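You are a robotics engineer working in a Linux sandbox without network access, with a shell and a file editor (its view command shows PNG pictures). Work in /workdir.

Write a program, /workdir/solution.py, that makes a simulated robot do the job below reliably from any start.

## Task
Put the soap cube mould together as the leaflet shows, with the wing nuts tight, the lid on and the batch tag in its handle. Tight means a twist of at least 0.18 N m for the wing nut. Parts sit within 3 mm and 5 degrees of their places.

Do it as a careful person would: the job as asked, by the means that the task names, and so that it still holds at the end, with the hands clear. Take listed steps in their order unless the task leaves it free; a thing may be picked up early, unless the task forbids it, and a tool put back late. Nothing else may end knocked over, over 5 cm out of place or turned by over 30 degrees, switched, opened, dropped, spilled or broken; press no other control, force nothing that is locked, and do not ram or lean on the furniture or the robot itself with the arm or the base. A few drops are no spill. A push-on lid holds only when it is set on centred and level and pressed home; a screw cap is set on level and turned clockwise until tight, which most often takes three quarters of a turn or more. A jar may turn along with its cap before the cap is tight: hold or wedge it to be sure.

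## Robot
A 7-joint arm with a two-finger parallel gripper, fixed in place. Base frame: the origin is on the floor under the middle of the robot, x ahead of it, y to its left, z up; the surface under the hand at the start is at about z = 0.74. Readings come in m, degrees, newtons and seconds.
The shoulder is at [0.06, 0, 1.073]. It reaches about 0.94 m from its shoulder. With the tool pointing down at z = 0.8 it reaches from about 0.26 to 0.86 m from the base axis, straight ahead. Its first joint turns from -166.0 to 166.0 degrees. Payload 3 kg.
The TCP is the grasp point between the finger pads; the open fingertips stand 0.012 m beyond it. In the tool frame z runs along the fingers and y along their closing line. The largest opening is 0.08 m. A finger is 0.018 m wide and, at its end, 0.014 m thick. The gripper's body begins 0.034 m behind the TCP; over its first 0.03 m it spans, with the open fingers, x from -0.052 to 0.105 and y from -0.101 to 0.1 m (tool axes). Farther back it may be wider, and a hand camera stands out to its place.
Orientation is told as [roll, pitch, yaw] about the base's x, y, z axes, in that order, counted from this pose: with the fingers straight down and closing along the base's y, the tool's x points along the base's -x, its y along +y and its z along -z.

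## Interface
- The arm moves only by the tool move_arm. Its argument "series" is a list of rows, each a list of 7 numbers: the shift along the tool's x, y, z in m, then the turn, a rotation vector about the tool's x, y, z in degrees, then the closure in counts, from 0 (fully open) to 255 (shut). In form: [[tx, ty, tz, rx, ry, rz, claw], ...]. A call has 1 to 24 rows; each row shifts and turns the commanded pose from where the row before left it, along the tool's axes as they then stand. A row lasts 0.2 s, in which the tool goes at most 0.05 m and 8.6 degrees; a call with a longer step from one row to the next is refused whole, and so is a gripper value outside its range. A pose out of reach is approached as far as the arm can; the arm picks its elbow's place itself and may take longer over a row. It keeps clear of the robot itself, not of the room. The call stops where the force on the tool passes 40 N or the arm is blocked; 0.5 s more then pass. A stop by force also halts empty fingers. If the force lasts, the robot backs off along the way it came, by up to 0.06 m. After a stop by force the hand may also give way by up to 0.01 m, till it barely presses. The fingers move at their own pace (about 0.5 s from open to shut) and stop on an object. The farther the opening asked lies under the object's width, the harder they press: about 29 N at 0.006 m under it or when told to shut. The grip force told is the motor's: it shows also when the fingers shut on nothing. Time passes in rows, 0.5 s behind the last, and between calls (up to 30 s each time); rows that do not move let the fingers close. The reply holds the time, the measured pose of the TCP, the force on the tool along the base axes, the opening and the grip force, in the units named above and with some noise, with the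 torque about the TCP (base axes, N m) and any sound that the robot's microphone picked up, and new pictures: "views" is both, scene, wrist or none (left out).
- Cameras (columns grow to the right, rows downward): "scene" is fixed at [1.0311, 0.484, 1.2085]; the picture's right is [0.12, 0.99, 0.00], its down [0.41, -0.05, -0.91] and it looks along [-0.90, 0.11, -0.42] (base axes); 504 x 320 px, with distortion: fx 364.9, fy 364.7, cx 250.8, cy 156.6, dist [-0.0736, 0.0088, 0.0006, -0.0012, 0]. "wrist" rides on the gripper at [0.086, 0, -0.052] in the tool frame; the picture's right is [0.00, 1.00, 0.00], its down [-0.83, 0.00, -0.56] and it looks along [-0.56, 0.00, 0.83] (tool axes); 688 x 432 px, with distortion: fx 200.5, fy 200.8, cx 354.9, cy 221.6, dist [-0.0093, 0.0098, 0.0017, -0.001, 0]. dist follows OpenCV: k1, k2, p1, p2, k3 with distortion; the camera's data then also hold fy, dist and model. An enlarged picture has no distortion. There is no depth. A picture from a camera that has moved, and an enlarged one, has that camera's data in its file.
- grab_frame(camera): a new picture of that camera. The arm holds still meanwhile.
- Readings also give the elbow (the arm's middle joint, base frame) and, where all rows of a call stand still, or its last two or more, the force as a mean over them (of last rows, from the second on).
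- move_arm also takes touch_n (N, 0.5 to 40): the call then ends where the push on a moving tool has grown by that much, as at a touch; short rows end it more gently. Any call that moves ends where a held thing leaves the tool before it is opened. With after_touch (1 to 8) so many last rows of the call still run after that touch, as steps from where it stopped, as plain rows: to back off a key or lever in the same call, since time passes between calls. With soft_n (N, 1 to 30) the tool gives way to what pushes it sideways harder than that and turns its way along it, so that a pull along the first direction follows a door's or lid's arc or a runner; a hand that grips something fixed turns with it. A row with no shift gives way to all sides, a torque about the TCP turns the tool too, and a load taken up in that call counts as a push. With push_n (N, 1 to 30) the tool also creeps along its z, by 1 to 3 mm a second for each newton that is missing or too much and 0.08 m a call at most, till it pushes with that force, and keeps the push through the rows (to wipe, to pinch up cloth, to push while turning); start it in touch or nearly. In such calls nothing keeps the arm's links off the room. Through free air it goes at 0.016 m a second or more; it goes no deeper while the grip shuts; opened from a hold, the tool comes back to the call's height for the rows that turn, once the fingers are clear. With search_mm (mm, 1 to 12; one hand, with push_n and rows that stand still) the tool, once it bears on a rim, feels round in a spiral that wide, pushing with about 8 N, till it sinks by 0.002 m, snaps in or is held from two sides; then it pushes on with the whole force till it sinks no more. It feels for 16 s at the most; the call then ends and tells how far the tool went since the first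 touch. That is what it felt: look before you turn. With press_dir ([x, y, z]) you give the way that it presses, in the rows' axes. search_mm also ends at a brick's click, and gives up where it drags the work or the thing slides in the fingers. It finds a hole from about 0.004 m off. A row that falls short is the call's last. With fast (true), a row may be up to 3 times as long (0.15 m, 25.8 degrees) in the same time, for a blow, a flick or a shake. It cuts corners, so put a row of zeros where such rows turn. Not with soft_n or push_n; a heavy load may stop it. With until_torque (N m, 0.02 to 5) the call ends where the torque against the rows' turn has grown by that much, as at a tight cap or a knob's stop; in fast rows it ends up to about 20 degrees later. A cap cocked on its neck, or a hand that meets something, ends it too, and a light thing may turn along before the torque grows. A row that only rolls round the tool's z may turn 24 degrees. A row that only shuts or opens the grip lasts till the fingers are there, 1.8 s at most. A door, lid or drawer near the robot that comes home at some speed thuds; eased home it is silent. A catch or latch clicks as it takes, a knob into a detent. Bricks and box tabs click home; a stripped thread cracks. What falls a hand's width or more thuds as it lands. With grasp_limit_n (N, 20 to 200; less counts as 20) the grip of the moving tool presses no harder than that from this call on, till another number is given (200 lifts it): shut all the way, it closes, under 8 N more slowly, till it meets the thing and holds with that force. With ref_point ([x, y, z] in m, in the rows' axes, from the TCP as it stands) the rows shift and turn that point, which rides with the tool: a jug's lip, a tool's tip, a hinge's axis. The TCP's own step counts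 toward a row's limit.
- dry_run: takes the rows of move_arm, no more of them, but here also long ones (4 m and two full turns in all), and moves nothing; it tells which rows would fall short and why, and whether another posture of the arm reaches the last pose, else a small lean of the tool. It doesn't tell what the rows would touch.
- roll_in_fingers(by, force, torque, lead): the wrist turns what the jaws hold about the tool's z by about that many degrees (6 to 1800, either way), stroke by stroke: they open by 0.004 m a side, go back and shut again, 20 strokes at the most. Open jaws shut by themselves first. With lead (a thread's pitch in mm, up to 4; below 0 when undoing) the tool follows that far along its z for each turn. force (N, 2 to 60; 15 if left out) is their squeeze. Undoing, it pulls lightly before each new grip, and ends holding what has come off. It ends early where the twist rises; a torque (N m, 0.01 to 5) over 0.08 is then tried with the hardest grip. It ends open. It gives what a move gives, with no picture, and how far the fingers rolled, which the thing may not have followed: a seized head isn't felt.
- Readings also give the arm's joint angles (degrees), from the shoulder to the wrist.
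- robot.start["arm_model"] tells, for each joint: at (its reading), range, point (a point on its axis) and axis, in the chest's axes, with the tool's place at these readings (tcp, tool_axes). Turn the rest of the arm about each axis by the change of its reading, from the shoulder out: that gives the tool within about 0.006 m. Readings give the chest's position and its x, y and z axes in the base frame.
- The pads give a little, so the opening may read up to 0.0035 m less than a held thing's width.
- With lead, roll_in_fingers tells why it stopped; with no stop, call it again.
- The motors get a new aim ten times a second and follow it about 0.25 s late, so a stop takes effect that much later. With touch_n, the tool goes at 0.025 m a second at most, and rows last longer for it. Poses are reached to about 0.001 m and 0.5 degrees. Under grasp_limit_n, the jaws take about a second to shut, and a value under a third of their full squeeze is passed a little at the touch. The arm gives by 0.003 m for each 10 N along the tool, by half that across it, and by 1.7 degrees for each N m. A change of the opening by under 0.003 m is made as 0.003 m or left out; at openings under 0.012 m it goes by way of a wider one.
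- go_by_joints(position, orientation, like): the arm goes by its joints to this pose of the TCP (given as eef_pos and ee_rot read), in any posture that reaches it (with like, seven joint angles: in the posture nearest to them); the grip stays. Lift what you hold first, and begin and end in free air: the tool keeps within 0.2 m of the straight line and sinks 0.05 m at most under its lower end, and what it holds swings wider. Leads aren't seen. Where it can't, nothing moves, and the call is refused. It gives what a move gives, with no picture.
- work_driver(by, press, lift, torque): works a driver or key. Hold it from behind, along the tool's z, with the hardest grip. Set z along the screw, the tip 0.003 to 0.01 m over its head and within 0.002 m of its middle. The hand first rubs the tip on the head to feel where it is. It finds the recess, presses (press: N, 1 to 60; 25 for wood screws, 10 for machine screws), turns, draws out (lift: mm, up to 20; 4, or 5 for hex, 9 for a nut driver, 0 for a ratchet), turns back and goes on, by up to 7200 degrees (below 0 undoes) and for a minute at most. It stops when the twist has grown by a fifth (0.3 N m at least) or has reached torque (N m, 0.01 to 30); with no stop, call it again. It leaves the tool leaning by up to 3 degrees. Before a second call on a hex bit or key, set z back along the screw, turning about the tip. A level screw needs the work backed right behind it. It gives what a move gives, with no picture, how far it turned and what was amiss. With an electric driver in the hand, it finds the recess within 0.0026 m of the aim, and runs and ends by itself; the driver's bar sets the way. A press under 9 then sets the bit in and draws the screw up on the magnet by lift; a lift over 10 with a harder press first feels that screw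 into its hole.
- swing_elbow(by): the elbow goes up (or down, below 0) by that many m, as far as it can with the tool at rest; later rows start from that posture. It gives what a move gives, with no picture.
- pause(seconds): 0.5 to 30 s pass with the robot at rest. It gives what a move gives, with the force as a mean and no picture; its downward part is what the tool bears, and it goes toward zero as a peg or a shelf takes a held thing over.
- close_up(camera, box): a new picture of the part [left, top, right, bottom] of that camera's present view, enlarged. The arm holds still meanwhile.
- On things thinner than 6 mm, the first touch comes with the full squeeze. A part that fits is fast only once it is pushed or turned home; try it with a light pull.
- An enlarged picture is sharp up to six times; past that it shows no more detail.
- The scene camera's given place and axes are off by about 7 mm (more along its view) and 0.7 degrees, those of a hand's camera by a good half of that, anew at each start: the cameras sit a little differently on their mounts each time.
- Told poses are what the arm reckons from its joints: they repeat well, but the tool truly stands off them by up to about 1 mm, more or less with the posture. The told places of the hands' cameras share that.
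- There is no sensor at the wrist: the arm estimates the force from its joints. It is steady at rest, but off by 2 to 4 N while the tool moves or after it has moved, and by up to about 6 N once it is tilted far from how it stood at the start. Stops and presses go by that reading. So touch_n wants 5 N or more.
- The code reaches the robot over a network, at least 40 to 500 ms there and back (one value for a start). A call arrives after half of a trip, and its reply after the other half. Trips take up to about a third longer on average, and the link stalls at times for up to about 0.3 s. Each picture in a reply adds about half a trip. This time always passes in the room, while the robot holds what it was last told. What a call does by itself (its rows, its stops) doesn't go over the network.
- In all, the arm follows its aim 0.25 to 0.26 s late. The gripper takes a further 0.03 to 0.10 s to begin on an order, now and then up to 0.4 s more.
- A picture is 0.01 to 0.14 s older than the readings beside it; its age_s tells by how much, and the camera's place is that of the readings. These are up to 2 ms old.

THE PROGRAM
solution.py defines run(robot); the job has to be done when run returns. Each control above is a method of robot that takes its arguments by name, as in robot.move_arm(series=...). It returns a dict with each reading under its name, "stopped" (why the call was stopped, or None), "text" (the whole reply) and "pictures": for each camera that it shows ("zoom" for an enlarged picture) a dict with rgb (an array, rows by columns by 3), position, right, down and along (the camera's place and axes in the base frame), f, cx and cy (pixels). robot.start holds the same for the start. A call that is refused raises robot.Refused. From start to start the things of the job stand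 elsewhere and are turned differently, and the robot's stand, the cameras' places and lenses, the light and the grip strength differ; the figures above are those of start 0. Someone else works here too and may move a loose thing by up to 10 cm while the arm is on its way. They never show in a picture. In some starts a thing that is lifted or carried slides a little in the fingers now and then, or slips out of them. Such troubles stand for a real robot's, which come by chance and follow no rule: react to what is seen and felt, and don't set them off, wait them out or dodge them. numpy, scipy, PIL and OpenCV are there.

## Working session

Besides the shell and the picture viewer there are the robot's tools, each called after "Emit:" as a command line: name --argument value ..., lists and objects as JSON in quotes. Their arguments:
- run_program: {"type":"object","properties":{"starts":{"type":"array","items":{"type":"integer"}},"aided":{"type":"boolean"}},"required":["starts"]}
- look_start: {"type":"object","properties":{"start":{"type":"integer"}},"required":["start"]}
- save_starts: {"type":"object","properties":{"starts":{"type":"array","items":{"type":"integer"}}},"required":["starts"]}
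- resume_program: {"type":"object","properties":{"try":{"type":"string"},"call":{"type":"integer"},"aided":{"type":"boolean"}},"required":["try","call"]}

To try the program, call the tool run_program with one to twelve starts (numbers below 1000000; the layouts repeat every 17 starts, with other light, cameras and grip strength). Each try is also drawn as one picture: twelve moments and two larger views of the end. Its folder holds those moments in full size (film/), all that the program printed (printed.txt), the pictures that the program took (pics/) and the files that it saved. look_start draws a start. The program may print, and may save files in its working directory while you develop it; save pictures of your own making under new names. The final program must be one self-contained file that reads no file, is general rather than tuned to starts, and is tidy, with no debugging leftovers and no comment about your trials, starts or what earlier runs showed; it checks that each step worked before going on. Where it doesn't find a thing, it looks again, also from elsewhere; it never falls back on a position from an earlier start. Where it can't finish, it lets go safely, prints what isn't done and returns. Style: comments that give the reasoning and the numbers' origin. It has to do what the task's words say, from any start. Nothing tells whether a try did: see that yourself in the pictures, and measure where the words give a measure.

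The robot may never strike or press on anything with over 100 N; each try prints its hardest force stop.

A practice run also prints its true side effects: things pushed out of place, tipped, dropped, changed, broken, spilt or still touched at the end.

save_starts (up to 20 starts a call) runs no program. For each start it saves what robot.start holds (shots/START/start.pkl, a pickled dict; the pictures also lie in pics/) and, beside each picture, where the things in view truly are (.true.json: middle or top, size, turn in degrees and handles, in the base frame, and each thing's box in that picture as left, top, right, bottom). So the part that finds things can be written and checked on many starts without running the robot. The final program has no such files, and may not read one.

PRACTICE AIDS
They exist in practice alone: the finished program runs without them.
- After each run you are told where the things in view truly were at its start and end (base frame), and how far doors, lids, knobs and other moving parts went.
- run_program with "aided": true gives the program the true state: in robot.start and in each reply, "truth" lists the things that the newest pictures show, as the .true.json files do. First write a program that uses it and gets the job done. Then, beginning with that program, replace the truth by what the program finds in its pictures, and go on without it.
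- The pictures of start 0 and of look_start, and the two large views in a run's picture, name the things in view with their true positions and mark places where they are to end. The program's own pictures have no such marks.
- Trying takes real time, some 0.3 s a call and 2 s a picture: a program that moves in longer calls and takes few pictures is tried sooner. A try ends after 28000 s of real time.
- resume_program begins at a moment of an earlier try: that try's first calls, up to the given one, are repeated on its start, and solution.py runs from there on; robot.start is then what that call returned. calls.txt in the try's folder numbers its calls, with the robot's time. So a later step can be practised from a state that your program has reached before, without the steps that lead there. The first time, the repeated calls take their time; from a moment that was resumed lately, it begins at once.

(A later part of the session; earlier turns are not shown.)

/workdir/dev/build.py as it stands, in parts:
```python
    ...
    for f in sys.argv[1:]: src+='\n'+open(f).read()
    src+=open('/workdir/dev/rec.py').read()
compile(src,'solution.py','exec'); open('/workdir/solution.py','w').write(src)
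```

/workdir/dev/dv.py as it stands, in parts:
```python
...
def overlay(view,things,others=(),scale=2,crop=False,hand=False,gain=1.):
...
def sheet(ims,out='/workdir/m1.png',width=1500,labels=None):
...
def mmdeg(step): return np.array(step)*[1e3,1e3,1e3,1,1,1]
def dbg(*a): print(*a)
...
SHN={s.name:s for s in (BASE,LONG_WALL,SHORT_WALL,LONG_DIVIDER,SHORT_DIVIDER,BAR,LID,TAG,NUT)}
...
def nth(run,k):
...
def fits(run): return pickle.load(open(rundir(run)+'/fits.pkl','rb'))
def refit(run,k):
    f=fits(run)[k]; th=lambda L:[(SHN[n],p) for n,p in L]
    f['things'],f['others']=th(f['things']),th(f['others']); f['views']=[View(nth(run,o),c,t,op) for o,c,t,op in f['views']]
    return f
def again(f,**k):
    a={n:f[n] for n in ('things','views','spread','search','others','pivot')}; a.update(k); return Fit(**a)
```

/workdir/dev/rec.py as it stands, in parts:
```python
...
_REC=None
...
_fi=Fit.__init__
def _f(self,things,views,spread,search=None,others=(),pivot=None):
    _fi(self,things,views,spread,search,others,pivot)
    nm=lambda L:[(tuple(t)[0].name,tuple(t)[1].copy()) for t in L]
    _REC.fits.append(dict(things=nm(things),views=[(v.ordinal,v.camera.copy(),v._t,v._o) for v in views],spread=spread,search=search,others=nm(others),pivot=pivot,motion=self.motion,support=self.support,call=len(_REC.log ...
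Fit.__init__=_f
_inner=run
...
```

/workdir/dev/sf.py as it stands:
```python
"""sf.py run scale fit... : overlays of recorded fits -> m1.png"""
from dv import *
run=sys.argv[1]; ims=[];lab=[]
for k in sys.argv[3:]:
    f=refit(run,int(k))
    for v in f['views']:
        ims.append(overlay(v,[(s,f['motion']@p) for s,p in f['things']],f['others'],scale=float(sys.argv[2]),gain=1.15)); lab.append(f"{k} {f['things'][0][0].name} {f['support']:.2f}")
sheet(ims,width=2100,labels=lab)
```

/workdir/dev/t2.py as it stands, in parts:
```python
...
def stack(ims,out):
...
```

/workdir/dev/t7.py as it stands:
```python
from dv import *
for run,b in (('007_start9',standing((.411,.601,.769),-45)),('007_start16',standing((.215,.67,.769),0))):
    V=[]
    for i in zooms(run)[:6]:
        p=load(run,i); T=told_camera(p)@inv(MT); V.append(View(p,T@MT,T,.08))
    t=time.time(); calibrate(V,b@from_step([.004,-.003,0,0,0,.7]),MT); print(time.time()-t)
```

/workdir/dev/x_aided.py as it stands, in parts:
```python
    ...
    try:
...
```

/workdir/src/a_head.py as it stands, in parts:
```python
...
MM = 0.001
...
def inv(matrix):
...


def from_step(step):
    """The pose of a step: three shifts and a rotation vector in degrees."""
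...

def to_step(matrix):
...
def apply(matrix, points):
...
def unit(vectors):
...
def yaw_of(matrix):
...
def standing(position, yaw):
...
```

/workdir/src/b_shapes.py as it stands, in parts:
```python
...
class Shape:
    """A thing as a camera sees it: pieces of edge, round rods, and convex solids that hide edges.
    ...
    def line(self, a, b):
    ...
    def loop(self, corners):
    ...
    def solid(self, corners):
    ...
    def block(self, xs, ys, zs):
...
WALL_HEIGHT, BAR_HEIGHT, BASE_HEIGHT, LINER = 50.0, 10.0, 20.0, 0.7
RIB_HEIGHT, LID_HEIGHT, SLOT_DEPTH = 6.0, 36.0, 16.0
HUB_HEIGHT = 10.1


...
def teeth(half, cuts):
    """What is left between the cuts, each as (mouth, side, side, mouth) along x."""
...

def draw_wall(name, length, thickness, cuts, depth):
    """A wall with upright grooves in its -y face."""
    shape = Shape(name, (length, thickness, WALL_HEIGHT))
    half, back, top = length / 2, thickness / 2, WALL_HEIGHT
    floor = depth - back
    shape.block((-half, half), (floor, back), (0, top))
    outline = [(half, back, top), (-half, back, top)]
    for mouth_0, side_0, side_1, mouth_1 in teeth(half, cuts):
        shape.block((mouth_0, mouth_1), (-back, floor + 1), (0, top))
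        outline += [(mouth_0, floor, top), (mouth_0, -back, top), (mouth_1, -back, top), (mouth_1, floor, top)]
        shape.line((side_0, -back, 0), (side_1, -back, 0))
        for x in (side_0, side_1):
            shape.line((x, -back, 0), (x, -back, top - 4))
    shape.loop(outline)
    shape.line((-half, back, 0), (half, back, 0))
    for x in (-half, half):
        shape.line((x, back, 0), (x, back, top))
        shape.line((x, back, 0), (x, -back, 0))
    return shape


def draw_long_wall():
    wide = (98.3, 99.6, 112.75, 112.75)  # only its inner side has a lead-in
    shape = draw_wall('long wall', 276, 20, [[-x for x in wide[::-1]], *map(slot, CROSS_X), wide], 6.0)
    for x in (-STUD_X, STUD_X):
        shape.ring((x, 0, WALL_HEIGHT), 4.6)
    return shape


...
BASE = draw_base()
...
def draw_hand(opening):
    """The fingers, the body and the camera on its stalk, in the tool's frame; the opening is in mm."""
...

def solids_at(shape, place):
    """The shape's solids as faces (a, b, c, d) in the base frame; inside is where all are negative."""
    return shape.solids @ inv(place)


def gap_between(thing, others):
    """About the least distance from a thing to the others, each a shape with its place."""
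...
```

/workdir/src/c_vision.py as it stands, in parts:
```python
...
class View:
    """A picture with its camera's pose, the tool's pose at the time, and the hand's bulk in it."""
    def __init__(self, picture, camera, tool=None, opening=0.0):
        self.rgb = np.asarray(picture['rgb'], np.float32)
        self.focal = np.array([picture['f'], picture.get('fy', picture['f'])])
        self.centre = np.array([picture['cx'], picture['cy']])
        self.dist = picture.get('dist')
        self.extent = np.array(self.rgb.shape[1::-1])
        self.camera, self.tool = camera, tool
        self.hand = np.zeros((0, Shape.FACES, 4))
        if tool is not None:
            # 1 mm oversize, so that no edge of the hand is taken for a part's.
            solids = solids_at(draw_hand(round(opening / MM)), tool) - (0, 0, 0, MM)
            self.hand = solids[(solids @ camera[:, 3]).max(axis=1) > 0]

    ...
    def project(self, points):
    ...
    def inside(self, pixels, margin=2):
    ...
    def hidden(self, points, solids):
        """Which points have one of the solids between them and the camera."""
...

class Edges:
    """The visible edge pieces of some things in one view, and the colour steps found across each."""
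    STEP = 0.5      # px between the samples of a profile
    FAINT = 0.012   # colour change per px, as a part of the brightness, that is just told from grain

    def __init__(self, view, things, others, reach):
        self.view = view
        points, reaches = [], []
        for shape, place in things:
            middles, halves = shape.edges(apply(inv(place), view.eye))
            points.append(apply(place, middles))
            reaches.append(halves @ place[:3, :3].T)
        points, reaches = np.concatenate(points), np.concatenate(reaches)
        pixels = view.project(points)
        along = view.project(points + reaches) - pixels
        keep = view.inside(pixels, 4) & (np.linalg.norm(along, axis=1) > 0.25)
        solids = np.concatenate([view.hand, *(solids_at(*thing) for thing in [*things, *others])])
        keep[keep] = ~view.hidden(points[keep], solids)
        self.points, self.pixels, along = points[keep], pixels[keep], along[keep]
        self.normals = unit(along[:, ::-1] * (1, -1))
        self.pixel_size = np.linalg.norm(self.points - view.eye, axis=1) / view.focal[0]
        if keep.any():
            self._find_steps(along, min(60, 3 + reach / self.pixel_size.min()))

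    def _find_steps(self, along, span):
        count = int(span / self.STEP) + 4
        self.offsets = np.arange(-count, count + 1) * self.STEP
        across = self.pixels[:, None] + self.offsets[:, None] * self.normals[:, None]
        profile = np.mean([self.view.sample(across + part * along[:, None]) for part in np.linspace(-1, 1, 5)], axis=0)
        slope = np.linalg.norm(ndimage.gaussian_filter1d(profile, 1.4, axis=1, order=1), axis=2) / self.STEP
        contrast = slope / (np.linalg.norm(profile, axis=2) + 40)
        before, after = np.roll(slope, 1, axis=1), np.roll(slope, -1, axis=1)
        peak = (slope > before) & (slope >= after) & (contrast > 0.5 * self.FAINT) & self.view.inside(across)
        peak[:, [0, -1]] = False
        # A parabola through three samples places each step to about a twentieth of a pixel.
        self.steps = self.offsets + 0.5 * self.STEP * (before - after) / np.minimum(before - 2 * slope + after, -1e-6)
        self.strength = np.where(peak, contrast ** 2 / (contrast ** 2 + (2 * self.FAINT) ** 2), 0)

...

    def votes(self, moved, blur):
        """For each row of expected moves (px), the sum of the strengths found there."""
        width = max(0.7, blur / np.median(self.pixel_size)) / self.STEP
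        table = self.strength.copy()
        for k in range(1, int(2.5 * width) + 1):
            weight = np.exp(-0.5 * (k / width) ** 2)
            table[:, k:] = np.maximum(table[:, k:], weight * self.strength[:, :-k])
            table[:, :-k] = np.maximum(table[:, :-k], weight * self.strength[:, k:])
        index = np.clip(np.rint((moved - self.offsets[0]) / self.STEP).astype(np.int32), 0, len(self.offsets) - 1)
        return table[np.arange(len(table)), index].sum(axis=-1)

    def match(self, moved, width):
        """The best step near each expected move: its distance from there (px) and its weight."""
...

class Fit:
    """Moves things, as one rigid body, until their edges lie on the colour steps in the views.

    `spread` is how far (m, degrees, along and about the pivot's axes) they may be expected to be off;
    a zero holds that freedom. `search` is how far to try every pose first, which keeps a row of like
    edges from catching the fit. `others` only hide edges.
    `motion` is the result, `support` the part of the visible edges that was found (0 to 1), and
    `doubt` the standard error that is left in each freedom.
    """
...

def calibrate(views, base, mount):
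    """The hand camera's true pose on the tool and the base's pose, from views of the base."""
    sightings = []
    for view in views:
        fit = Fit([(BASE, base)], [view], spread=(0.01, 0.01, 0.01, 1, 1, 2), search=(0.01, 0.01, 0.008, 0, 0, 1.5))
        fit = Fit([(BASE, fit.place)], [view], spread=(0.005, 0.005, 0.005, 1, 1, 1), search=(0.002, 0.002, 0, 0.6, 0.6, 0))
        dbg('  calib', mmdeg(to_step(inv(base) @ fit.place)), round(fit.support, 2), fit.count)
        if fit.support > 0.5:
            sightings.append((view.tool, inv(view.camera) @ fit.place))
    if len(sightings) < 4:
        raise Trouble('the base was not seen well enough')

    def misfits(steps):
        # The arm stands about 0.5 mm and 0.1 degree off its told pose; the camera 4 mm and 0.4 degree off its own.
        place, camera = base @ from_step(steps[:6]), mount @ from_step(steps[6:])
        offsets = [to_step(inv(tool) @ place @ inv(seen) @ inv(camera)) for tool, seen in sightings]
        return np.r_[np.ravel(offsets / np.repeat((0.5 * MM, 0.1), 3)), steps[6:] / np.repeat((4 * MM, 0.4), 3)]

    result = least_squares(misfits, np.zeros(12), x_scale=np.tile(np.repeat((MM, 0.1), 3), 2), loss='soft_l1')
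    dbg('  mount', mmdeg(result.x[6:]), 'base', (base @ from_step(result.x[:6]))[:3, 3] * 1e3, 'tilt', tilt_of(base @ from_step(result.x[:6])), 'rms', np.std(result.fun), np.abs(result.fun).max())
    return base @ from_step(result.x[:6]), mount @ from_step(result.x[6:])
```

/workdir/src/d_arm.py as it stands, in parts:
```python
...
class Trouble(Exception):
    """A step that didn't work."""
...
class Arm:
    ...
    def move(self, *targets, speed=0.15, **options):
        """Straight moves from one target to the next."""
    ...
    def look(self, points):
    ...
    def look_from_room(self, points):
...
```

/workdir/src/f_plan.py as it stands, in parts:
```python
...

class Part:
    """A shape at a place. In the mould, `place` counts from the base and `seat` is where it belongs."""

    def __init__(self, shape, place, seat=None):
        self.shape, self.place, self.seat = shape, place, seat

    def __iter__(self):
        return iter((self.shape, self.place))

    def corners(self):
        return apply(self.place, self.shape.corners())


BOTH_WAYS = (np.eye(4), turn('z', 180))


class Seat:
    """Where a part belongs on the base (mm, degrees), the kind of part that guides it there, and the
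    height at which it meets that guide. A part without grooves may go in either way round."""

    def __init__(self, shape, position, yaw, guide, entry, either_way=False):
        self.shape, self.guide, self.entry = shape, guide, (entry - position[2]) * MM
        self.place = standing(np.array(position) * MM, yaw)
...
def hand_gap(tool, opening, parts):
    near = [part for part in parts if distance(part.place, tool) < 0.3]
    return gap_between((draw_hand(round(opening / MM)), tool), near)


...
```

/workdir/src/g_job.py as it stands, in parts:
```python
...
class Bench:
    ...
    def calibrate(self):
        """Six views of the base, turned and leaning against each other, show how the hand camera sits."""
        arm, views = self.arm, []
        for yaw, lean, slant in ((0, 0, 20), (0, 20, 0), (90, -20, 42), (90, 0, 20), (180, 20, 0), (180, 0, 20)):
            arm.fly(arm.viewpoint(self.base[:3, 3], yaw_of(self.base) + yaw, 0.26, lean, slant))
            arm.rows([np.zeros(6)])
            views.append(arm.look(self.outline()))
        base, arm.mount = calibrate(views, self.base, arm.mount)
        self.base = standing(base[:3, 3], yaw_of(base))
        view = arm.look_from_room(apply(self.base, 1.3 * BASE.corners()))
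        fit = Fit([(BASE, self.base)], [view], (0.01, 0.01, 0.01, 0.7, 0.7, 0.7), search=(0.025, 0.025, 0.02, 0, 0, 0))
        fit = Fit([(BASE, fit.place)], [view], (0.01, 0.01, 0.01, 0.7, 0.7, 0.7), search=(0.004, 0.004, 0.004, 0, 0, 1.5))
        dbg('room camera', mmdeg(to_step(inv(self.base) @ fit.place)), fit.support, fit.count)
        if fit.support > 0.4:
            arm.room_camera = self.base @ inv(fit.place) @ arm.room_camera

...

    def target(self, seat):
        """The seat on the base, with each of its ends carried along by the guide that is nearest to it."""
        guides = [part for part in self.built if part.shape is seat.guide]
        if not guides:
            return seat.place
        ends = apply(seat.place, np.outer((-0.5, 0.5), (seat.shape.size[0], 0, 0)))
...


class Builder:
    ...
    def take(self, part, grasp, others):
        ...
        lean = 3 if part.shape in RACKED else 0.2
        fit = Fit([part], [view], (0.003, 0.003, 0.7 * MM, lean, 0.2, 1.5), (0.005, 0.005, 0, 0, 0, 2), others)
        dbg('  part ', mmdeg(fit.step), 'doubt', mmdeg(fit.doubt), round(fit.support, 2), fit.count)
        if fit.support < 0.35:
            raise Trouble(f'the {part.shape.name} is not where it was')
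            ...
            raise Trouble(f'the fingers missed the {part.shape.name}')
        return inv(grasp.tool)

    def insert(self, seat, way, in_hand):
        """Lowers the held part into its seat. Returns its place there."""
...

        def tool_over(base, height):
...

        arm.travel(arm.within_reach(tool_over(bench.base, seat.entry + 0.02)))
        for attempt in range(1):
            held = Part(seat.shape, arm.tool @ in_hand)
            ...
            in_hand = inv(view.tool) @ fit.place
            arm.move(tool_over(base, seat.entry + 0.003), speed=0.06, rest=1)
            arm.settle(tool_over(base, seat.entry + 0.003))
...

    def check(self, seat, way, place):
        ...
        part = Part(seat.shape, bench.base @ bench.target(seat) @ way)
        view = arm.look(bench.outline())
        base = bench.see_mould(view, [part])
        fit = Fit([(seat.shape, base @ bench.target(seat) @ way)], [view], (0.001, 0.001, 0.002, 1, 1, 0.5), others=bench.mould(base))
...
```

View /workdir/m1.png

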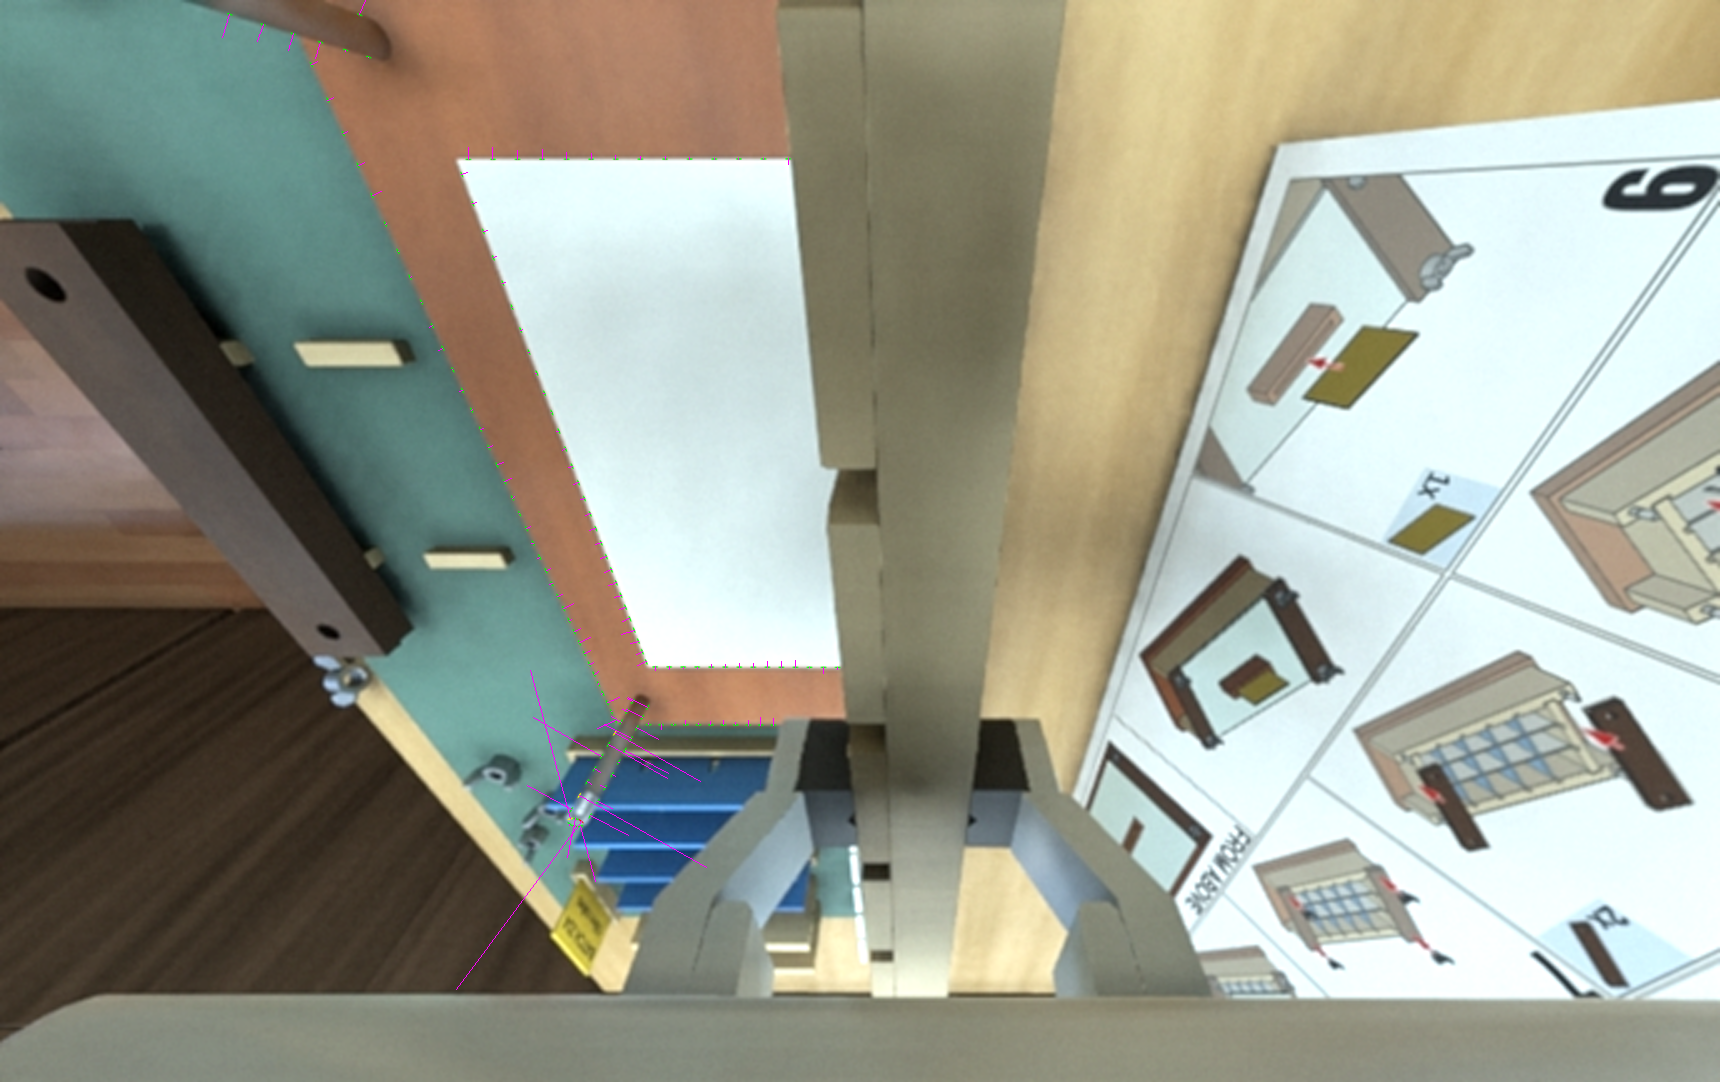

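```bash
cd /workdir && python3 - <<'E'
p='src/c_vision.py'; s=open(p).read()
a=s.index('class Edges:'); b=s.index('    def _find_steps')
s=s[:a]+'''class Edges:
    """The visible edge pieces of some parts in one view, and the colour steps found across each."""
    STEP = 0.5      # px between the samples of a profile
    FAINT = 0.012   # colour change per px, as a part of the brightness, that is just told from grain

    def __init__(self, view, parts, others, reach):
        self.view = view
        points, reaches, owners = [], [], []
        for index, (shape, place) in enumerate(parts):
            middles, halves = shape.edges(apply(inv(place), view.eye))
            points.append(apply(place, middles))
            reaches.append(halves @ place[:3, :3].T)
            owners.append(np.full(len(middles), index))
        points, reaches, owners = (np.concatenate(each) for each in (points, reaches, owners))
        pixels = view.project(points)
        along = view.project(points + reaches) - pixels
        keep = view.inside(pixels, 4) & (np.linalg.norm(along, axis=1) > 0.25)
        solids = np.concatenate([view.hand, *(solids_at(*part) for part in [*parts, *others])])
        keep[keep] = ~view.hidden(points[keep], solids)
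        self.points, self.pixels, self.owners, along = points[keep], pixels[keep], owners[keep], along[keep]
        self.normals = unit(along[:, ::-1] * (1, -1))
        self.pixel_size = np.linalg.norm(self.points - view.eye, axis=1) / view.focal[0]
        if keep.any():
            self._find_steps(along, min(60, 3 + reach / self.pixel_size.min()))

'''+s[b:]
a=s.index('class Fit:'); b=s.index('def calibrate(')
s=s[:a]+'''class Freedom:
    """A way in which some parts may be off together, in all views or in just one.

    `spread` is how far (m, degrees, along and about the pivot's axes) they may be expected to be off;
    a zero holds that direction. `search` is how far to try every pose first, which keeps a row of like
    edges from catching the fit.
    """

    def __init__(self, parts, spread, search=None, pivot=None, view=None):
        self.parts, self.view, self.search = parts, view, search
        self.pivot = parts[0].place if pivot is None else pivot
        self.spread = np.maximum(spread, 1e-7)
        self.step = np.zeros(6)

    @property
    def motion(self):
        return self.pivot @ from_step(self.step) @ inv(self.pivot)

    def moves(self, part, view):
        return part in self.parts and self.view in (None, view)


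class Fit:
    """Moves parts by their freedoms until their edges lie on the colour steps in the views.

    The freedoms are searched in their order; `others` only hide edges.
    """

    def __init__(self, views, freedoms, others=()):
        self.views, self.freedoms, self.others = views, freedoms, others
        self.parts = list(dict.fromkeys(part for freedom in freedoms for part in freedom.parts))
        self.owners, self.weights = np.zeros(0, int), np.zeros(0)
        for freedom in freedoms:
            if freedom.search is not None:
                self._search(freedom)
        for slack in (0.8 * MM, 0.25 * MM):
            self._settle(slack)

    def place_of(self, part, view=None):
        place = part.place
        for freedom in reversed(self.freedoms):
            if freedom.moves(part, view):
                place = freedom.motion @ place
        return place

    def found(self, parts):
        """How many visible edge pieces of these parts were found, and how many there are."""
        mine = np.isin(self.owners, [self.parts.index(part) for part in parts])
        return self.weights[mine].sum(), mine.sum()

    def support_of(self, parts):
        """The share of their visible edges that was found, 0 to 1; a handful of edges proves nothing."""
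        found, count = self.found(parts)
        return found / max(count, 20)

    @property
    def place(self):
        return self.place_of(self.parts[0])

    @property
    def support(self):
        return self.support_of(self.parts)

    def _edges(self, reach, freedoms):
        """For each view: the edges, and how they move with these freedoms."""
        for view in self.views:
            edges = Edges(view, [Part(part.shape, self.place_of(part, view)) for part in self.parts], self.others, reach)
            if len(edges.points):
                moved = (np.array([freedom.moves(part, view) for part in self.parts]) for freedom in freedoms)
                yield edges, np.hstack([edges.jacobian(freedom.motion @ freedom.pivot) * mask[edges.owners, None]
                                        for freedom, mask in zip(freedoms, moved)])

    def _search(self, freedom):
        arm = max(np.linalg.norm(part.shape.size[:2]) / 2 for part in freedom.parts) * np.pi / 180
        lengths = np.array(freedom.search) * (1, 1, 1, arm, arm, arm)
        # A grid of some 4000 poses, evenly spaced in what they move the edges by.
        pitch = max(0.3 * MM, (np.prod(2 * lengths[lengths > 0]) / 4000) ** (1 / np.count_nonzero(lengths)))
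        axes = [np.linspace(-far, far, 2 * int(np.ceil(length / pitch)) + 1) for far, length in zip(freedom.search, lengths)]
        grid = np.stack(np.meshgrid(*axes), -1).reshape(-1, 6).astype(np.float32)
        votes = -0.5 * np.sum((grid / freedom.spread) ** 2, axis=1)
        for edges, jacobian in self._edges(np.linalg.norm(lengths), [freedom]):
            votes += edges.votes(grid, jacobian, 0.6 * pitch)
        freedom.step = grid[np.argmax(votes)].astype(float)

    def _settle(self, slack):
        found = list(self._edges(3 * slack, self.freedoms))
        if not found:
            return
        steps = np.concatenate([freedom.step for freedom in self.freedoms])
        prior = np.diag(np.concatenate([freedom.spread for freedom in self.freedoms]) ** -2.0)
        change = np.zeros_like(steps)
        for narrowing in (1.5, 1.0, 1.0, 0.8, 0.7, 0.7):
            normal, pull = prior.copy(), -prior @ (steps + change)
            for edges, jacobian in found:
                gaps, weights = edges.match(jacobian @ change, narrowing * np.hypot(0.8, slack / edges.pixel_size))
                # A step is placed to 0.4 px and drawn to 0.1 mm; neighbours share their errors, hence the 4.
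                weights = weights / (4 * (0.4 ** 2 + (0.1 * MM / edges.pixel_size) ** 2))
                normal += (jacobian.T * weights) @ jacobian
                pull += (jacobian.T * weights) @ gaps
            change += np.linalg.solve(normal, pull)
        for freedom, step, doubt in zip(self.freedoms, change.reshape(-1, 6), np.diag(np.linalg.inv(normal)).reshape(-1, 6)):
            freedom.step, freedom.doubt = to_step(from_step(freedom.step) @ from_step(step)), np.sqrt(doubt)
        self.owners = np.concatenate([edges.owners for edges, _ in found])
        self.weights = np.concatenate([edges.match(jacobian @ change, np.hypot(1.0, 0.4 * MM / edges.pixel_size))[1]
                                       for edges, jacobian in found])


def fit_part(part, views, spread, search=None, others=()):
    return Fit(views, [Freedom([part], spread, search)], others)


'''+s[b:]
s=s.replace('''    def votes(self, moved, blur):
        """For each row of expected moves (px), the sum of the strengths found there."""
        width = max(0.7, blur / np.median(self.pixel_size)) / self.STEP
        table = self.strength.copy()
        for k in range(1, int(2.5 * width) + 1):
            weight = np.exp(-0.5 * (k / width) ** 2)
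            table[:, k:] = np.maximum(table[:, k:], weight * self.strength[:, :-k])
            table[:, :-k] = np.maximum(table[:, :-k], weight * self.strength[:, k:])
        index = np.clip(np.rint((moved - self.offsets[0]) / self.STEP).astype(np.int32), 0, len(self.offsets) - 1)
''','''    def votes(self, steps, jacobian, blur):
        """For each step, the sum of the strengths found where it would move the pieces."""
        moving = np.any(jacobian, axis=1)
        width = np.maximum(0.7, blur / self.pixel_size[moving, None]) / self.STEP
        strength, table = self.strength[moving], self.strength[moving]
        for k in range(1, min(int(2.5 * width.max(initial=0)) + 1, len(self.offsets))):
            weight = np.exp(-0.5 * (k / width) ** 2)
            table[:, k:] = np.maximum(table[:, k:], weight * strength[:, :-k])
            table[:, :-k] = np.maximum(table[:, :-k], weight * strength[:, k:])
        moved = steps @ jacobian[moving].T.astype(np.float32)
        index = np.clip(np.rint((moved - self.offsets[0]) / self.STEP).astype(np.int32), 0, len(self.offsets) - 1)
''')
s=s.replace('''        fit = Fit([(BASE, base)], [view], spread=(0.01, 0.01, 0.01, 1, 1, 2), search=(0.01, 0.01, 0.008, 0, 0, 1.5))
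        fit = Fit([(BASE, fit.place)], [view], spread=(0.005, 0.005, 0.005, 1, 1, 1), search=(0.002, 0.002, 0, 0.6, 0.6, 0))
        dbg('  calib', mmdeg(to_step(inv(base) @ fit.place)), round(fit.support, 2), fit.count)
''','''        fit = fit_part(Part(BASE, base), [view], (0.01, 0.01, 0.01, 1, 1, 2), (0.01, 0.01, 0.008, 0, 0, 1.5))
        fit = fit_part(Part(BASE, fit.place), [view], (0.005, 0.005, 0.005, 1, 1, 1), (0.002, 0.002, 0, 0.6, 0.6, 0))
''')
open(p,'w').write(s)

p='src/f_plan.py'; s=open(p).read()
a=s.index('class Part:'); b=s.index('BOTH_WAYS =')
part=s[a:b]; s=s[:a]+s[b:]
s=s.replace("grasps\n\nBOTH_WAYS","grasps\n\nBOTH_WAYS")
s=s.replace("return gap_between((draw_hand(round(opening / MM)), tool), near)","return Part(draw_hand(round(opening / MM)), tool).gap_to(near)")
open(p,'w').write(s)

p='src/b_shapes.py'; s=open(p).read()
a=s.index('def solids_at(')
s=s[:a]+'''class Part:
    """A shape at a place. Of a part in the mould, `seat` is the place where it belongs."""

    def __init__(self, shape, place, seat=None):
        self.shape, self.place, self.seat = shape, place, seat

    def corners(self):
        return apply(self.place, self.shape.corners())

    def solids(self):
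        """The solids as faces (a, b, c, d); inside is where all of a solid's faces give less than zero."""
        return self.shape.solids @ inv(self.place)

    def gap_to(self, others):
        """About the least distance to the other parts."""
        def least(part, solids):
            points = apply(part.place, part.shape.points)
            depths = (points @ solids[..., :3].reshape(-1, 3).T).reshape(len(points), -1, Shape.FACES) + solids[..., 3]
            return depths.max(axis=2).min()

        return min((min(least(self, other.solids()), least(other, self.solids())) for other in others), default=1.0)
'''
a=s.index('def draw_wall('); b=s.index('def draw_long_wall')
s=s[:a]+'''def draw_wall(name, length, thickness, cuts, depth):
    """A wall with upright grooves in its -y face; they widen in their top 4 mm."""
    shape = Shape(name, (length, thickness, WALL_HEIGHT))
    half, back, top, throat = length / 2, thickness / 2, WALL_HEIGHT, WALL_HEIGHT - THROAT
    floor = depth - back
    shape.block((-half, half), (floor, back), (0, top))
    outline = [(half, back, top), (-half, back, top)]
    for mouth_0, side_0, side_1, mouth_1 in teeth(half, cuts):
        profile = ((side_0, 0), (side_0, throat), (mouth_0, top), (mouth_1, top), (side_1, throat), (side_1, 0))
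        shape.solid([(x, y, z) for x, z in profile for y in (-back, floor + 1)])
        outline += [(mouth_0, floor, top), (mouth_0, -back, top), (mouth_1, -back, top), (mouth_1, floor, top)]
        shape.line((side_0, -back, 0), (side_1, -back, 0))
        for side, mouth in ((side_0, mouth_0), (side_1, mouth_1)):
            shape.line((side, -back, 0), (side, -back, throat))
            shape.line((side, -back, throat), (mouth, -back, top))
            if side != mouth:
                shape.line((side, -back, throat), (side, floor, throat))
    shape.loop(outline)
    shape.line((-half, back, 0), (half, back, 0))
    for x in (-half, half):
        shape.line((x, back, 0), (x, back, top))
        shape.line((x, back, 0), (x, -back, 0))
    return shape


'''+s[b:]
s=s.replace("HUB_HEIGHT = 10.1\n","HUB_HEIGHT, THROAT = 10.1, 4.0\n")
open(p,'w').write(s)
p='src/c_vision.py'; s=open(p).read()
s=s.replace("solids = solids_at(draw_hand(round(opening / MM)), tool) - (0, 0, 0, MM)","solids = Part(draw_hand(round(opening / MM)), tool).solids() - (0, 0, 0, MM)")
s=s.replace('''        for index, (shape, place) in enumerate(parts):
            middles, halves = shape.edges(apply(inv(place), view.eye))
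            points.append(apply(place, middles))
            reaches.append(halves @ place[:3, :3].T)
''','''        for index, part in enumerate(parts):
            middles, halves = part.shape.edges(apply(inv(part.place), view.eye))
            points.append(apply(part.place, middles))
            reaches.append(halves @ part.place[:3, :3].T)
''').replace("*(solids_at(*part) for part in [*parts, *others])","*(part.solids() for part in [*parts, *others])")
open(p,'w').write(s)
E
cat dev/dims.py | sed -n 1,200p | cut -c1-260
```

```text
from dv import *
def fitdims(make,p0,T0,views,others=(),names=None,slacks=(1.2,.8,.5,.3,.25,.2),vn=(.3,.08),zsig=.5,tsig=.5,psig=1.5):
    """make(params)->Shape ; shared pose + small per-view pose noise"""
    p=np.array(p0,float); nv=len(views); x=np.r_[p,np.zeros(6+6*nv)]; k=len(p)
    sc=np.array([MM]*3+[1]*3)
    def place(x,i): return T0@from_step(x[k:k+6]*sc)@from_step(x[k+6+6*i:k+12+6*i]*sc)
    sig=np.r_[np.full(k,psig),3,3,zsig,tsig,tsig,3,np.tile([vn[0]]*3+[vn[1]]*3,nv)]; x0=x.copy()
    for sl in slacks:
        sh=make(x[:k]); shs=[make(x[:k]+1e-3*np.eye(k)[j]) for j in range(k)]
        N=np.diag(sig**-2.); b=-(x-x0)/sig**2; ws=[]
        for i,v in enumerate(views):
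            T=place(x,i); e=Edges(v,[(sh,T)],others,3*sl*MM)
            if not len(e.points): continue
            eye=apply(inv(T),v.eye); P=sh.edges(eye)[0]; W=apply(T,P)
            idx=np.array([np.argmin(((W-q)**2).sum(1)) for q in e.points])
            J=np.zeros((len(idx),len(x)))
            for j in range(k):
                Q=shs[j].edges(eye)[0]
                if len(Q)==len(P): J[:,j]=((v.project(apply(T,Q[idx]))-e.pixels)*e.normals).sum(1)/1e-3
            Jp=e.jacobian(T)*sc; J[:,k:k+6]=Jp; J[:,k+6+6*i:k+12+6*i]=Jp
            g,w=e.match(np.zeros(len(idx)),np.hypot(.8,sl*MM/e.pixel_size)); ws.append(w.mean()); w=w/(.3**2+(.07*MM/e.pixel_size)**2)
            N+=(J.T*w)@J; b+=(J.T*w)@g
        x+=np.linalg.solve(N,b)
    sd=np.sqrt(np.diag(np.linalg.inv(N)))
    print(' '.join(f'{n}={a:.2f}({s:.2f})' for n,a,s in zip(names or range(k),x[:k],sd)),'| pose',x[k:k+6],'sup',np.array(ws))
    return make(x[:k]),[place(x,i) for i in range(nv)]
def nut(p):
    H,rb,rt,ri,t,x0,x1,x2,x3,x4,z3,z4,z5,top=p
    shape = Shape('wing nut', (33, 17, 19), piece=2.0)
    shape.rod(0, 0, (0, H), (rb, rt))
    for z, radius in ((0, rb), (H, rt)):
        shape.ring((0, 0, z), radius, 16); shape.ring((0, 0, z), ri)
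    wing = ((x0, H), (x1, top), (x2, top), (x3, z3), (x4, z4), (8.0, z5))
    for side in (-1, 1):
        shape.solid([(side * x, y, z) for x, z in wing for y in (-t, t)])
        for (a, b), (c, d) in zip(wing, wing[1:]):
            shape.line((side * c, -t, d), (side * c, t, d))
            for y in (-t, t): shape.line((side * a, y, b), (side * c, y, d))
    return shape
def lid(p):
    L,W,z0,z1,rl,ri,ro,hl,hw,sl,sw=p
    s=Shape('lid',(209,160,36)); s.rectangle(L,W,z1); s.rectangle(L,W,z0)
    for y in (-1,1): s.rectangle(rl,(ro-ri)/2,z0,y*(ro+ri)/2)
    s.box(hl,hw,z1,36); s.rectangle(sl,sw,36); return s
def wall(p):
    L,T,a,b,w,mo,g0,g1,g2,d,hx,hr=p
    sl=lambda x:(x-mo,x-w,x+w,x+mo); wide=(g0,g1,g2,g2)
    s=draw_wall('w',L,T,[[-x for x in wide[::-1]],*map(sl,(-b,-a,a,b)),wide],d)
    for x in (-hx,hx): s.ring((x,0,50),hr)
    return s
def swall(p):
    L,T,a,w,mo,d=p; sl=lambda x:(x-mo,x-w,x+w,x+mo)
    return draw_wall('w',L,T,[sl(-a),sl(a)],d)
def base(p):
    a,b,h,lx,ly,lz,sx,sy,r,top,rt=p
    s=Shape('base',(290,180,68)); s.box(a,b,-h,0); s.rectangle(lx,ly,lz)
    for x,y in itertools.product((-sx,sx),(-sy,sy)): s.rod(x,y,(0,top-1),(r,r)); s.ring((x,y,top),rt,8)
    return s
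def bar(p):
    s=draw_plain('b',p[:3])
    for x in (-p[3],p[3]): s.ring((x,0,p[2]),p[4])
    return s
if __name__=='__main__':
    S=pickle.load(open('runs/005_start0/shots.pkl','rb')); m=np.load('dev/m0.npy'); E=from_step(np.r_[m[:3],np.degrees(m[3:])])
    def vw(i):
        c=told_camera(S[i]['pic']); return View(S[i]['pic'],c@E,c@inv(MT),.08)
    st=lambda p,y: standing(np.array(p)+[.0007,-.0007,-.0002],y)
    V=[vw(i) for i in (29,30,31,32)]
    sh,P=fitdims(nut,[10,8.3,7.5,4.25,1.7,6.8,10.7,14.7,16.7,14,13,5.5,2,19],st((.452,.469,.749),166),V,names='H,rb,rt,ri,t,x0,x1,x2,x3,x4,z3,z4,z5,top'.split(','),vn=(.2,.05),zsig=.1)
    ims=[overlay(v,[(sh,T)],crop=True,gain=1.4) for v,T in zip(V,P)]
    V=[vw(i) for i in (15,16,17,18)]
    sh,P=fitdims(lid,[104.5,80,5,9,98,49,59,46,9.5,38,2.5],st((-.167,.719,.749),17.8),V,names='L,W,z0,z1,rl,ri,ro,hl,hw,sl,sw'.split(','))
    ims+=[overlay(V[1],[(sh,P[1])],crop=True,gain=1.3,scale=1.5)]
    fitdims(wall,[276,20,20.3,60.9,2,3.3,98.3,99.6,112.4,6,124.6,4.6],st((-.115,.565,.749),0),[vw(i) for i in (6,7,8,9)],names='L,T,a,b,w,mo,g0,g1,g2,d,hx,hr'.split(','),zsig=.1)
    fitdims(wall,[276,20,20.3,60.9,2,3.3,98.3,99.6,112.4,6,124.6,4.6],st((-.115,.51,.749),180),[vw(i) for i in (6,7,8,9)],[(LONG_WALL,st((-.115,.565,.749),0))],names='L,T,a,b,w,mo,g0,g1,g2,d,hx,hr'.split(','),zsig=.1)
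    fitdims(swall,[130,12,20.5,2,3.3,4.5],st((.565,.605,.749),90),[vw(i) for i in (28,27,24)],names='L,T,a,w,mo,d'.split(','))
    fitdims(swall,[130,12,20.5,2,3.3,4.5],st((.52,.605,.749),-90),[vw(i) for i in (23,28,27,24)],names='L,T,a,w,mo,d'.split(','))
    V=[vw(i) for i in (0,1,2,3,4,5)]
    sh,P=fitdims(base,[145,90,20,100,60,.3,124.6,70,4,68,3.3],st((.165,.67,.769),0),V,names='a,b,h,lx,ly,lz,sx,sy,r,top,rt'.split(','))
    ims+=[overlay(V[1],[(sh,P[1])],gain=1.3,scale=3)[:200,380:700]]
    fitdims(bar,[171.6,35.8,10,70,4.8],st((.165,.473,.757),0),[vw(i) for i in (19,20,2)],names='L,W,H,hx,r'.split(','))
    sheet(ims,'m1.png',1500)
```

```bash
cd /workdir && python3 - <<'E'
p='src/g_job.py'; s=open(p).read()
a=s.index("        fit = Fit([(BASE, self.base)], [view], (0.01"); b=s.index("    def target(self, seat):")
s=s[:a]+'''        spread = (0.01, 0.01, 0.01, 0.7, 0.7, 0.7)
        fit = fit_part(Part(BASE, self.base), [view], spread, (0.025, 0.025, 0.02, 0, 0, 0))
        fit = fit_part(Part(BASE, fit.place), [view], spread, (0.004, 0.004, 0.004, 0, 0, 1.5))
        dbg('room camera', mmdeg(to_step(inv(self.base) @ fit.place)), fit.support)
        if fit.support > 0.4:
            arm.room_camera = self.base @ inv(fit.place) @ arm.room_camera

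    def look_at_mould(self, part):
        """Both cameras on the mould and one more part; each sees well across the other's line of sight."""
        points = np.concatenate([self.outline(), part.corners()])
        return [self.arm.look(points), self.arm.look_from_room(points)]

    def fit_mould(self, views, freedom):
        """Fits the mould and one more part together, so that the cameras' errors cancel between them."""
        mould = self.mould()
        freedoms = [Freedom(mould, (0.003, 0.003, 0.001, 0.15, 0.15, 1), (0.004, 0.004, 0, 0, 0, 1))]
        freedoms += [Freedom(mould + freedom.parts, (0.001, 0.001, 0.001, 0.15, 0.15, 0.15), view=view) for view in views[1:]]
        # Built parts have some 0.6 mm of play.
        freedoms += [Freedom([part], (0.3 * MM, 0.3 * MM, 0, 0, 0, 0.12)) for part in mould[1:]]
        fit = Fit(views, [*freedoms, freedom])
        dbg('  mould', mmdeg(freedoms[0].step), fit.support_of(mould), '| part', mmdeg(freedom.step), fit.support_of(freedom.parts), fit.found(freedom.parts))
        if fit.support_of(mould) < 0.35:
            raise Trouble('the mould is not where it was')
        return fit

    def adopt(self, fit):
        """Keeps what a fit found of the mould. Returns the base as the hand camera saw it; the height
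        and level that are kept are the calibrated ones."""
        base = fit.place
        for part, seen in zip(self.built, fit.parts[1:]):
            part.place = inv(base) @ fit.place_of(seen)
        self.base = standing((*base[:2, 3], self.base[2, 3]), yaw_of(base))
        return base

'''+s[b:]
s=s.replace('''        fit = Fit([part], [view], (0.003, 0.003, 0.7 * MM, lean, 0.2, 1.5), (0.005, 0.005, 0, 0, 0, 2), others)
        dbg('  part ', mmdeg(fit.step), 'doubt', mmdeg(fit.doubt), round(fit.support, 2), fit.count)
''','''        fit = fit_part(part, [view], (0.003, 0.003, 0.7 * MM, lean, 0.2, 1.5), (0.005, 0.005, 0, 0, 0, 2), others)
        dbg('  part ', mmdeg(fit.freedoms[0].step), fit.support, len(fit.weights))
''')
s=s.replace("return inv(grasp.tool)\n","return snug(inv(arm_at_grip) @ tool @ inv(grasp.tool), grasp)\n") if False else s
a=s.index("        for attempt in range(1):"); b=s.index("            arm.move(tool_over(base, seat.entry + 0.003), speed")
s=s[:a]+'''        for attempt in range(3):
            base, in_hand = self.see_in_hand(seat.shape, in_hand)
'''+s[b:]
s=s.replace('''    def insert(self, seat, way, in_hand):''','''    def see_in_hand(self, shape, in_hand):
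        """The base as the hand camera sees it, and the held part's pose in the tool's frame.

        Mostly a part is where it was gripped. It can also have slid between the pads; that is only
        believed where it explains clearly more edges.
        """
        bench = self.bench
        views = bench.look_at_mould(Part(shape, self.arm.tool @ in_hand))
        tool = views[0].tool
        held = Part(shape, tool @ in_hand)
        firm = bench.fit_mould(views, Freedom([held], (0.7 * MM, 0.7 * MM, 0.7 * MM, 0.5, 0.4, 0.5), pivot=tool))
        slid = bench.fit_mould(views, Freedom([held], (0.005, 0.7 * MM, 0.005, 0.5, 4, 0.5), (0.008, 0, 0.008, 0, 5, 0), tool))
        fit = slid if slid.found([held])[0] > 1.05 * firm.found([held])[0] + 2 else firm
        return bench.adopt(fit), inv(tool) @ fit.place_of(held)

    def insert(self, seat, way, in_hand):''')
a=s.index("        view = arm.look(bench.outline())\n        base = bench.see_mould")
s=s[:a]+'''        fit = bench.fit_mould([arm.look(bench.outline())], Freedom([part], (0.001, 0.001, 0.001, 0.7, 0.7, 0.5)))
        found = inv(bench.adopt(fit)) @ fit.place_of(part)
        dbg('  check', mmdeg(to_step(inv(seat.place @ way) @ found)))
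        bench.built.append(Part(seat.shape, standing((*found[:2, 3], seat.place[2, 3]), yaw_of(found)), seat.place @ way))
'''
open(p,'w').write(s)

p='dev/rec.py'; s=open(p).read()
a=s.index("def _f(self"); b=s.index("Fit.__init__=_f")
s=s[:a]+'''def _f(self,views,freedoms,others=()):
    _fi(self,views,freedoms,others)
    nm=lambda L:[(t.shape.name,t.place.copy()) for t in L]
    _REC.fits.append(dict(parts=nm(self.parts),views=[(v.ordinal,v.camera.copy(),v._t,v._o) for v in views],others=nm(others),support=self.support,call=len(_REC.log)-1,
        freedoms=[([self.parts.index(p) for p in f.parts],f.spread,f.search,f.pivot,None if f.view is None else views.index(f.view),f.step) for f in freedoms]))
'''+s[b:]
open(p,'w').write(s)
p='dev/dv.py'; s=open(p).read()
a=s.index("def refit(")
s=s[:a]+'''def refit(run,k):
    "views, freedoms, others of a recorded fit"
    f=fits(run)[k]; P=[Part(SHN[n],p) for n,p in f['parts']]; V=[View(nth(run,o),c,t,op) for o,c,t,op in f['views']]
    return V,[Freedom([P[i] for i in idx],sp,se,pv,None if v is None else V[v]) for idx,sp,se,pv,v,_ in f['freedoms']],[Part(SHN[n],p) for n,p in f['others']]
def show_fit(fit,scale=1.5,gain=1.2,crop=False):
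    return [overlay(v,[Part(p.shape,fit.place_of(p,v)) for p in fit.parts],fit.others,scale=scale,gain=gain,crop=crop) for v in fit.views]
'''
open(p,'w').write(s)
open('dev/sf.py','w').write('''"""sf.py run scale fit... : overlays of recorded fits (redone with the present code) -> m1.png"""
from dv import *
run=sys.argv[1]; ims=[];lab=[]
for k in sys.argv[3:]:
    g=Fit(*refit(run,int(k))); print(k,[mmdeg(f.step) for f in (g.freedoms[0],g.freedoms[-1])],round(g.support,2))
    ims+=show_fit(g,float(sys.argv[2])); lab+=[f"{k} {g.parts[-1].shape.name} {g.support:.2f}"]*len(g.views)
sheet(ims,width=2100,labels=lab)
''')
E
python3 dev/build.py dev/x_aided.py; cd dev; python3 t7.py
```

```text
  mount [-0.17 -0.44 -2.6  -0.19  0.41  0.2 ] base [411.71 599.65 769.84] tilt 0.16358271912696 rms 0.4050104044661149 1.0816946653915622
0.5318167209625244
  mount [ 0.4   3.68 -2.26 -0.13 -0.14 -0.18] base [214.3  670.15 768.73] tilt 0.06646854087583345 rms 0.39700512291949586 1.1157067079412322
0.5068461894989014
```

Emit:
run_program --starts '[0]' --aided true

```text
start 0: the program ran to its end; ended at 419 s after 298 calls; force stops 0; side effects: wj mould clamp1 is still touched; picture: runs/011_start0/film.png
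truly, at the start (base frame, m): cube mould base middle [0.165, 0.67, 0.793], turned 0.0 degrees; long mould wall middle [-0.115, 0.565, 0.774], turned 0.0 degrees; short mould wall middle [0.52, 0.605, 0.774], turned -90.0 degrees; long divider middle [0.46, 0.75, 0.771], turned 0.0 degrees; clamp bar middle [0.165, 0.535, 0.762], turned 90.0 degrees; long mould wall middle [-0.115, 0.51, 0.774], turned 180.0 degrees; short mould wall middle [0.565, 0.605, 0.774], turned 90.0 degrees; long divider middle [0.46, 0.708, 0.771], turned 0.0 degrees; clamp bar middle [0.165, 0.473, 0.762], turned 90.0 degrees; short divider middle [0.35, 0.605, 0.771], turned 90.0 degrees; short divider middle [0.391, 0.605, 0.771], turned 90.0 degrees; short divider middle [0.432, 0.605, 0.771], turned 90.0 degrees; short divider middle [0.473, 0.605, 0.771], turned 90.0 degrees; mould lid middle [-0.167, 0.719, 0.767], turned 18.0 degrees; batch tag middle [0.535, 0.49, 0.774], turned 0.0 degrees; wing nut middle [0.452, 0.469, 0.758], turned 166.0 degrees
truly, at the end (base frame, m): cube mould base middle [0.165, 0.67, 0.793], turned 0.0 degrees; long mould wall middle [0.165, 0.74, 0.794], turned 0.0 degrees; short mould wall middle [0.271, 0.67, 0.794], turned -90.0 degrees; long divider middle [0.165, 0.649, 0.791], turned 0.0 degrees; clamp bar middle [0.29, 0.67, 0.824], turned 0.0 degrees; long mould wall middle [0.165, 0.599, 0.794], turned -180.0 degrees; short mould wall middle [0.059, 0.67, 0.794], turned 90.0 degrees; long divider middle [0.165, 0.69, 0.791], turned 0.0 degrees; clamp bar middle [0.04, 0.669, 0.852], turned 0.0 degrees; short divider middle [0.105, 0.669, 0.791], turned -90.0 degrees; short divider middle [0.146, 0.669, 0.791], turned -90.0 degrees;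 short divider middle [0.185, 0.67, 0.791], turned 90.0 degrees; short divider middle [0.226, 0.67, 0.791], turned 90.0 degrees; mould lid middle [-0.167, 0.719, 0.767], turned 18.0 degrees; batch tag middle [0.535, 0.49, 0.774], turned 0.0 degrees; wing nut middle [0.452, 0.469, 0.758], turned 166.0 degrees
 0.88 | part [-0.02  0.04 -0.44 -0.42 -0.32 -0.14] 0.91 (np.float64(156.04171767539475), np.int64(172))
[280|61]    settle [0.02 0.77 0.31 0.25 0.13 0.31]
[281|61]    settle [ 0.23 -0.53 -0.39 -0.25 -0.27 -0.09]
[283|61]    stopped: stopped in row 5: the force on the tool changed by as much as was asked; the commanded pose now lies on the row's line, as far along as the tool got [-2.2 -0.4 -0.7] [ 0.04 -0.19  0.11] 0.04
[283|61]   down  [-0.59 -0.15  3.51  0.35  0.37  0.3 ] [-2.2 -0.4 -0.7] [ 0.04 -0.19  0.11]
[286|62]   mould [-0.08 -0.24  0.47 -0.11 -0.14 -0.01] 0.88 | part [-0.25  0.01 -0.21 -0.2   1.91  0.02] 0.89 (np.float64(155.23933717730316), np.int64(174))
[286|63]   mould [-0.1  -0.23  0.49 -0.09 -0.14 -0.01] 0.88 | part [-0.28  0.01 -0.26 -0.16  1.99  0.01] 0.9 (np.float64(160.23029757685168), np.int64(178))
[287|63]    settle [ 0.98  0.31 -0.79 -0.23  0.39 -0.22]
[288|63]    settle [-0.67 -0.47  0.77 -0.22 -0.11  0.09]
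[290|63]    stopped: stopped in row 5: the force on the tool changed by as much as was asked; the commanded pose now lies on the row's line, as far along as the tool got [ 1.  -0.5 -0.1] [0.03 0.08 0.12] 0.04
[290|63]   down  [-0.33  0.05  3.25  0.08  0.01 -0.21] [ 1.  -0.5 -0.1] [0.03 0.08 0.12]
[293|64]   mould [-0.13 -0.19  0.36 -0.06 -0.14  0.01] 0.89 | part [ 0.2  -0.06 -0.38 -0.4  -2.01  0.01] 0.89 (np.float64(151.75586390255856), np.int64(171))
[293|65]   mould [-0.12 -0.19  0.35 -0.08 -0.14  0.01] 0.89 | part [ 0.22 -0.05 -0.36 -0.41 -2.11 -0.  ] 0.89 (np.float64(152.30193149720623), np.int64(171))
[294|65]    settle [0.42 0.05 0.25 0.17 0.26 0.18]
[295|65]    settle [ 0.12  0.34 -0.16 -0.03 -0.15 -0.21]
[297|65]    stopped: stopped in row 5: the force on the tool changed by as much as was asked; the commanded pose now lies on the row's line, as far along as the tool got [ 0.1 -0.8  0.9] [ 0.21  0.06 -0.02] 0.04
[297|65]   down  [-0.93 -0.29  6.35 -0.03  0.14 -0.02] [ 0.1 -0.8  0.9] [ 0.21  0.06 -0.02]
Traceback (most recent call last):
  File "solution.py", line 1120, in run
    try: _inner(_REC)
         ~~~~~~^^^^^^
  File "solution.py", line 1081, in run
    for seat in WALLS_AND_DIVIDERS+BARS: B.put_in(seat)
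                                         ~~~~~~~~^^^^^^
  File "solution.py", line 991, in put_in
    place = self.insert(seat, way, in_hand)
  File "solution.py", line 1053, in insert
    raise Trouble(f'the {seat.shape.name} would not go in')
<run_path>.Trouble: the clamp bar would not go in

real s 502 cpu 16
```

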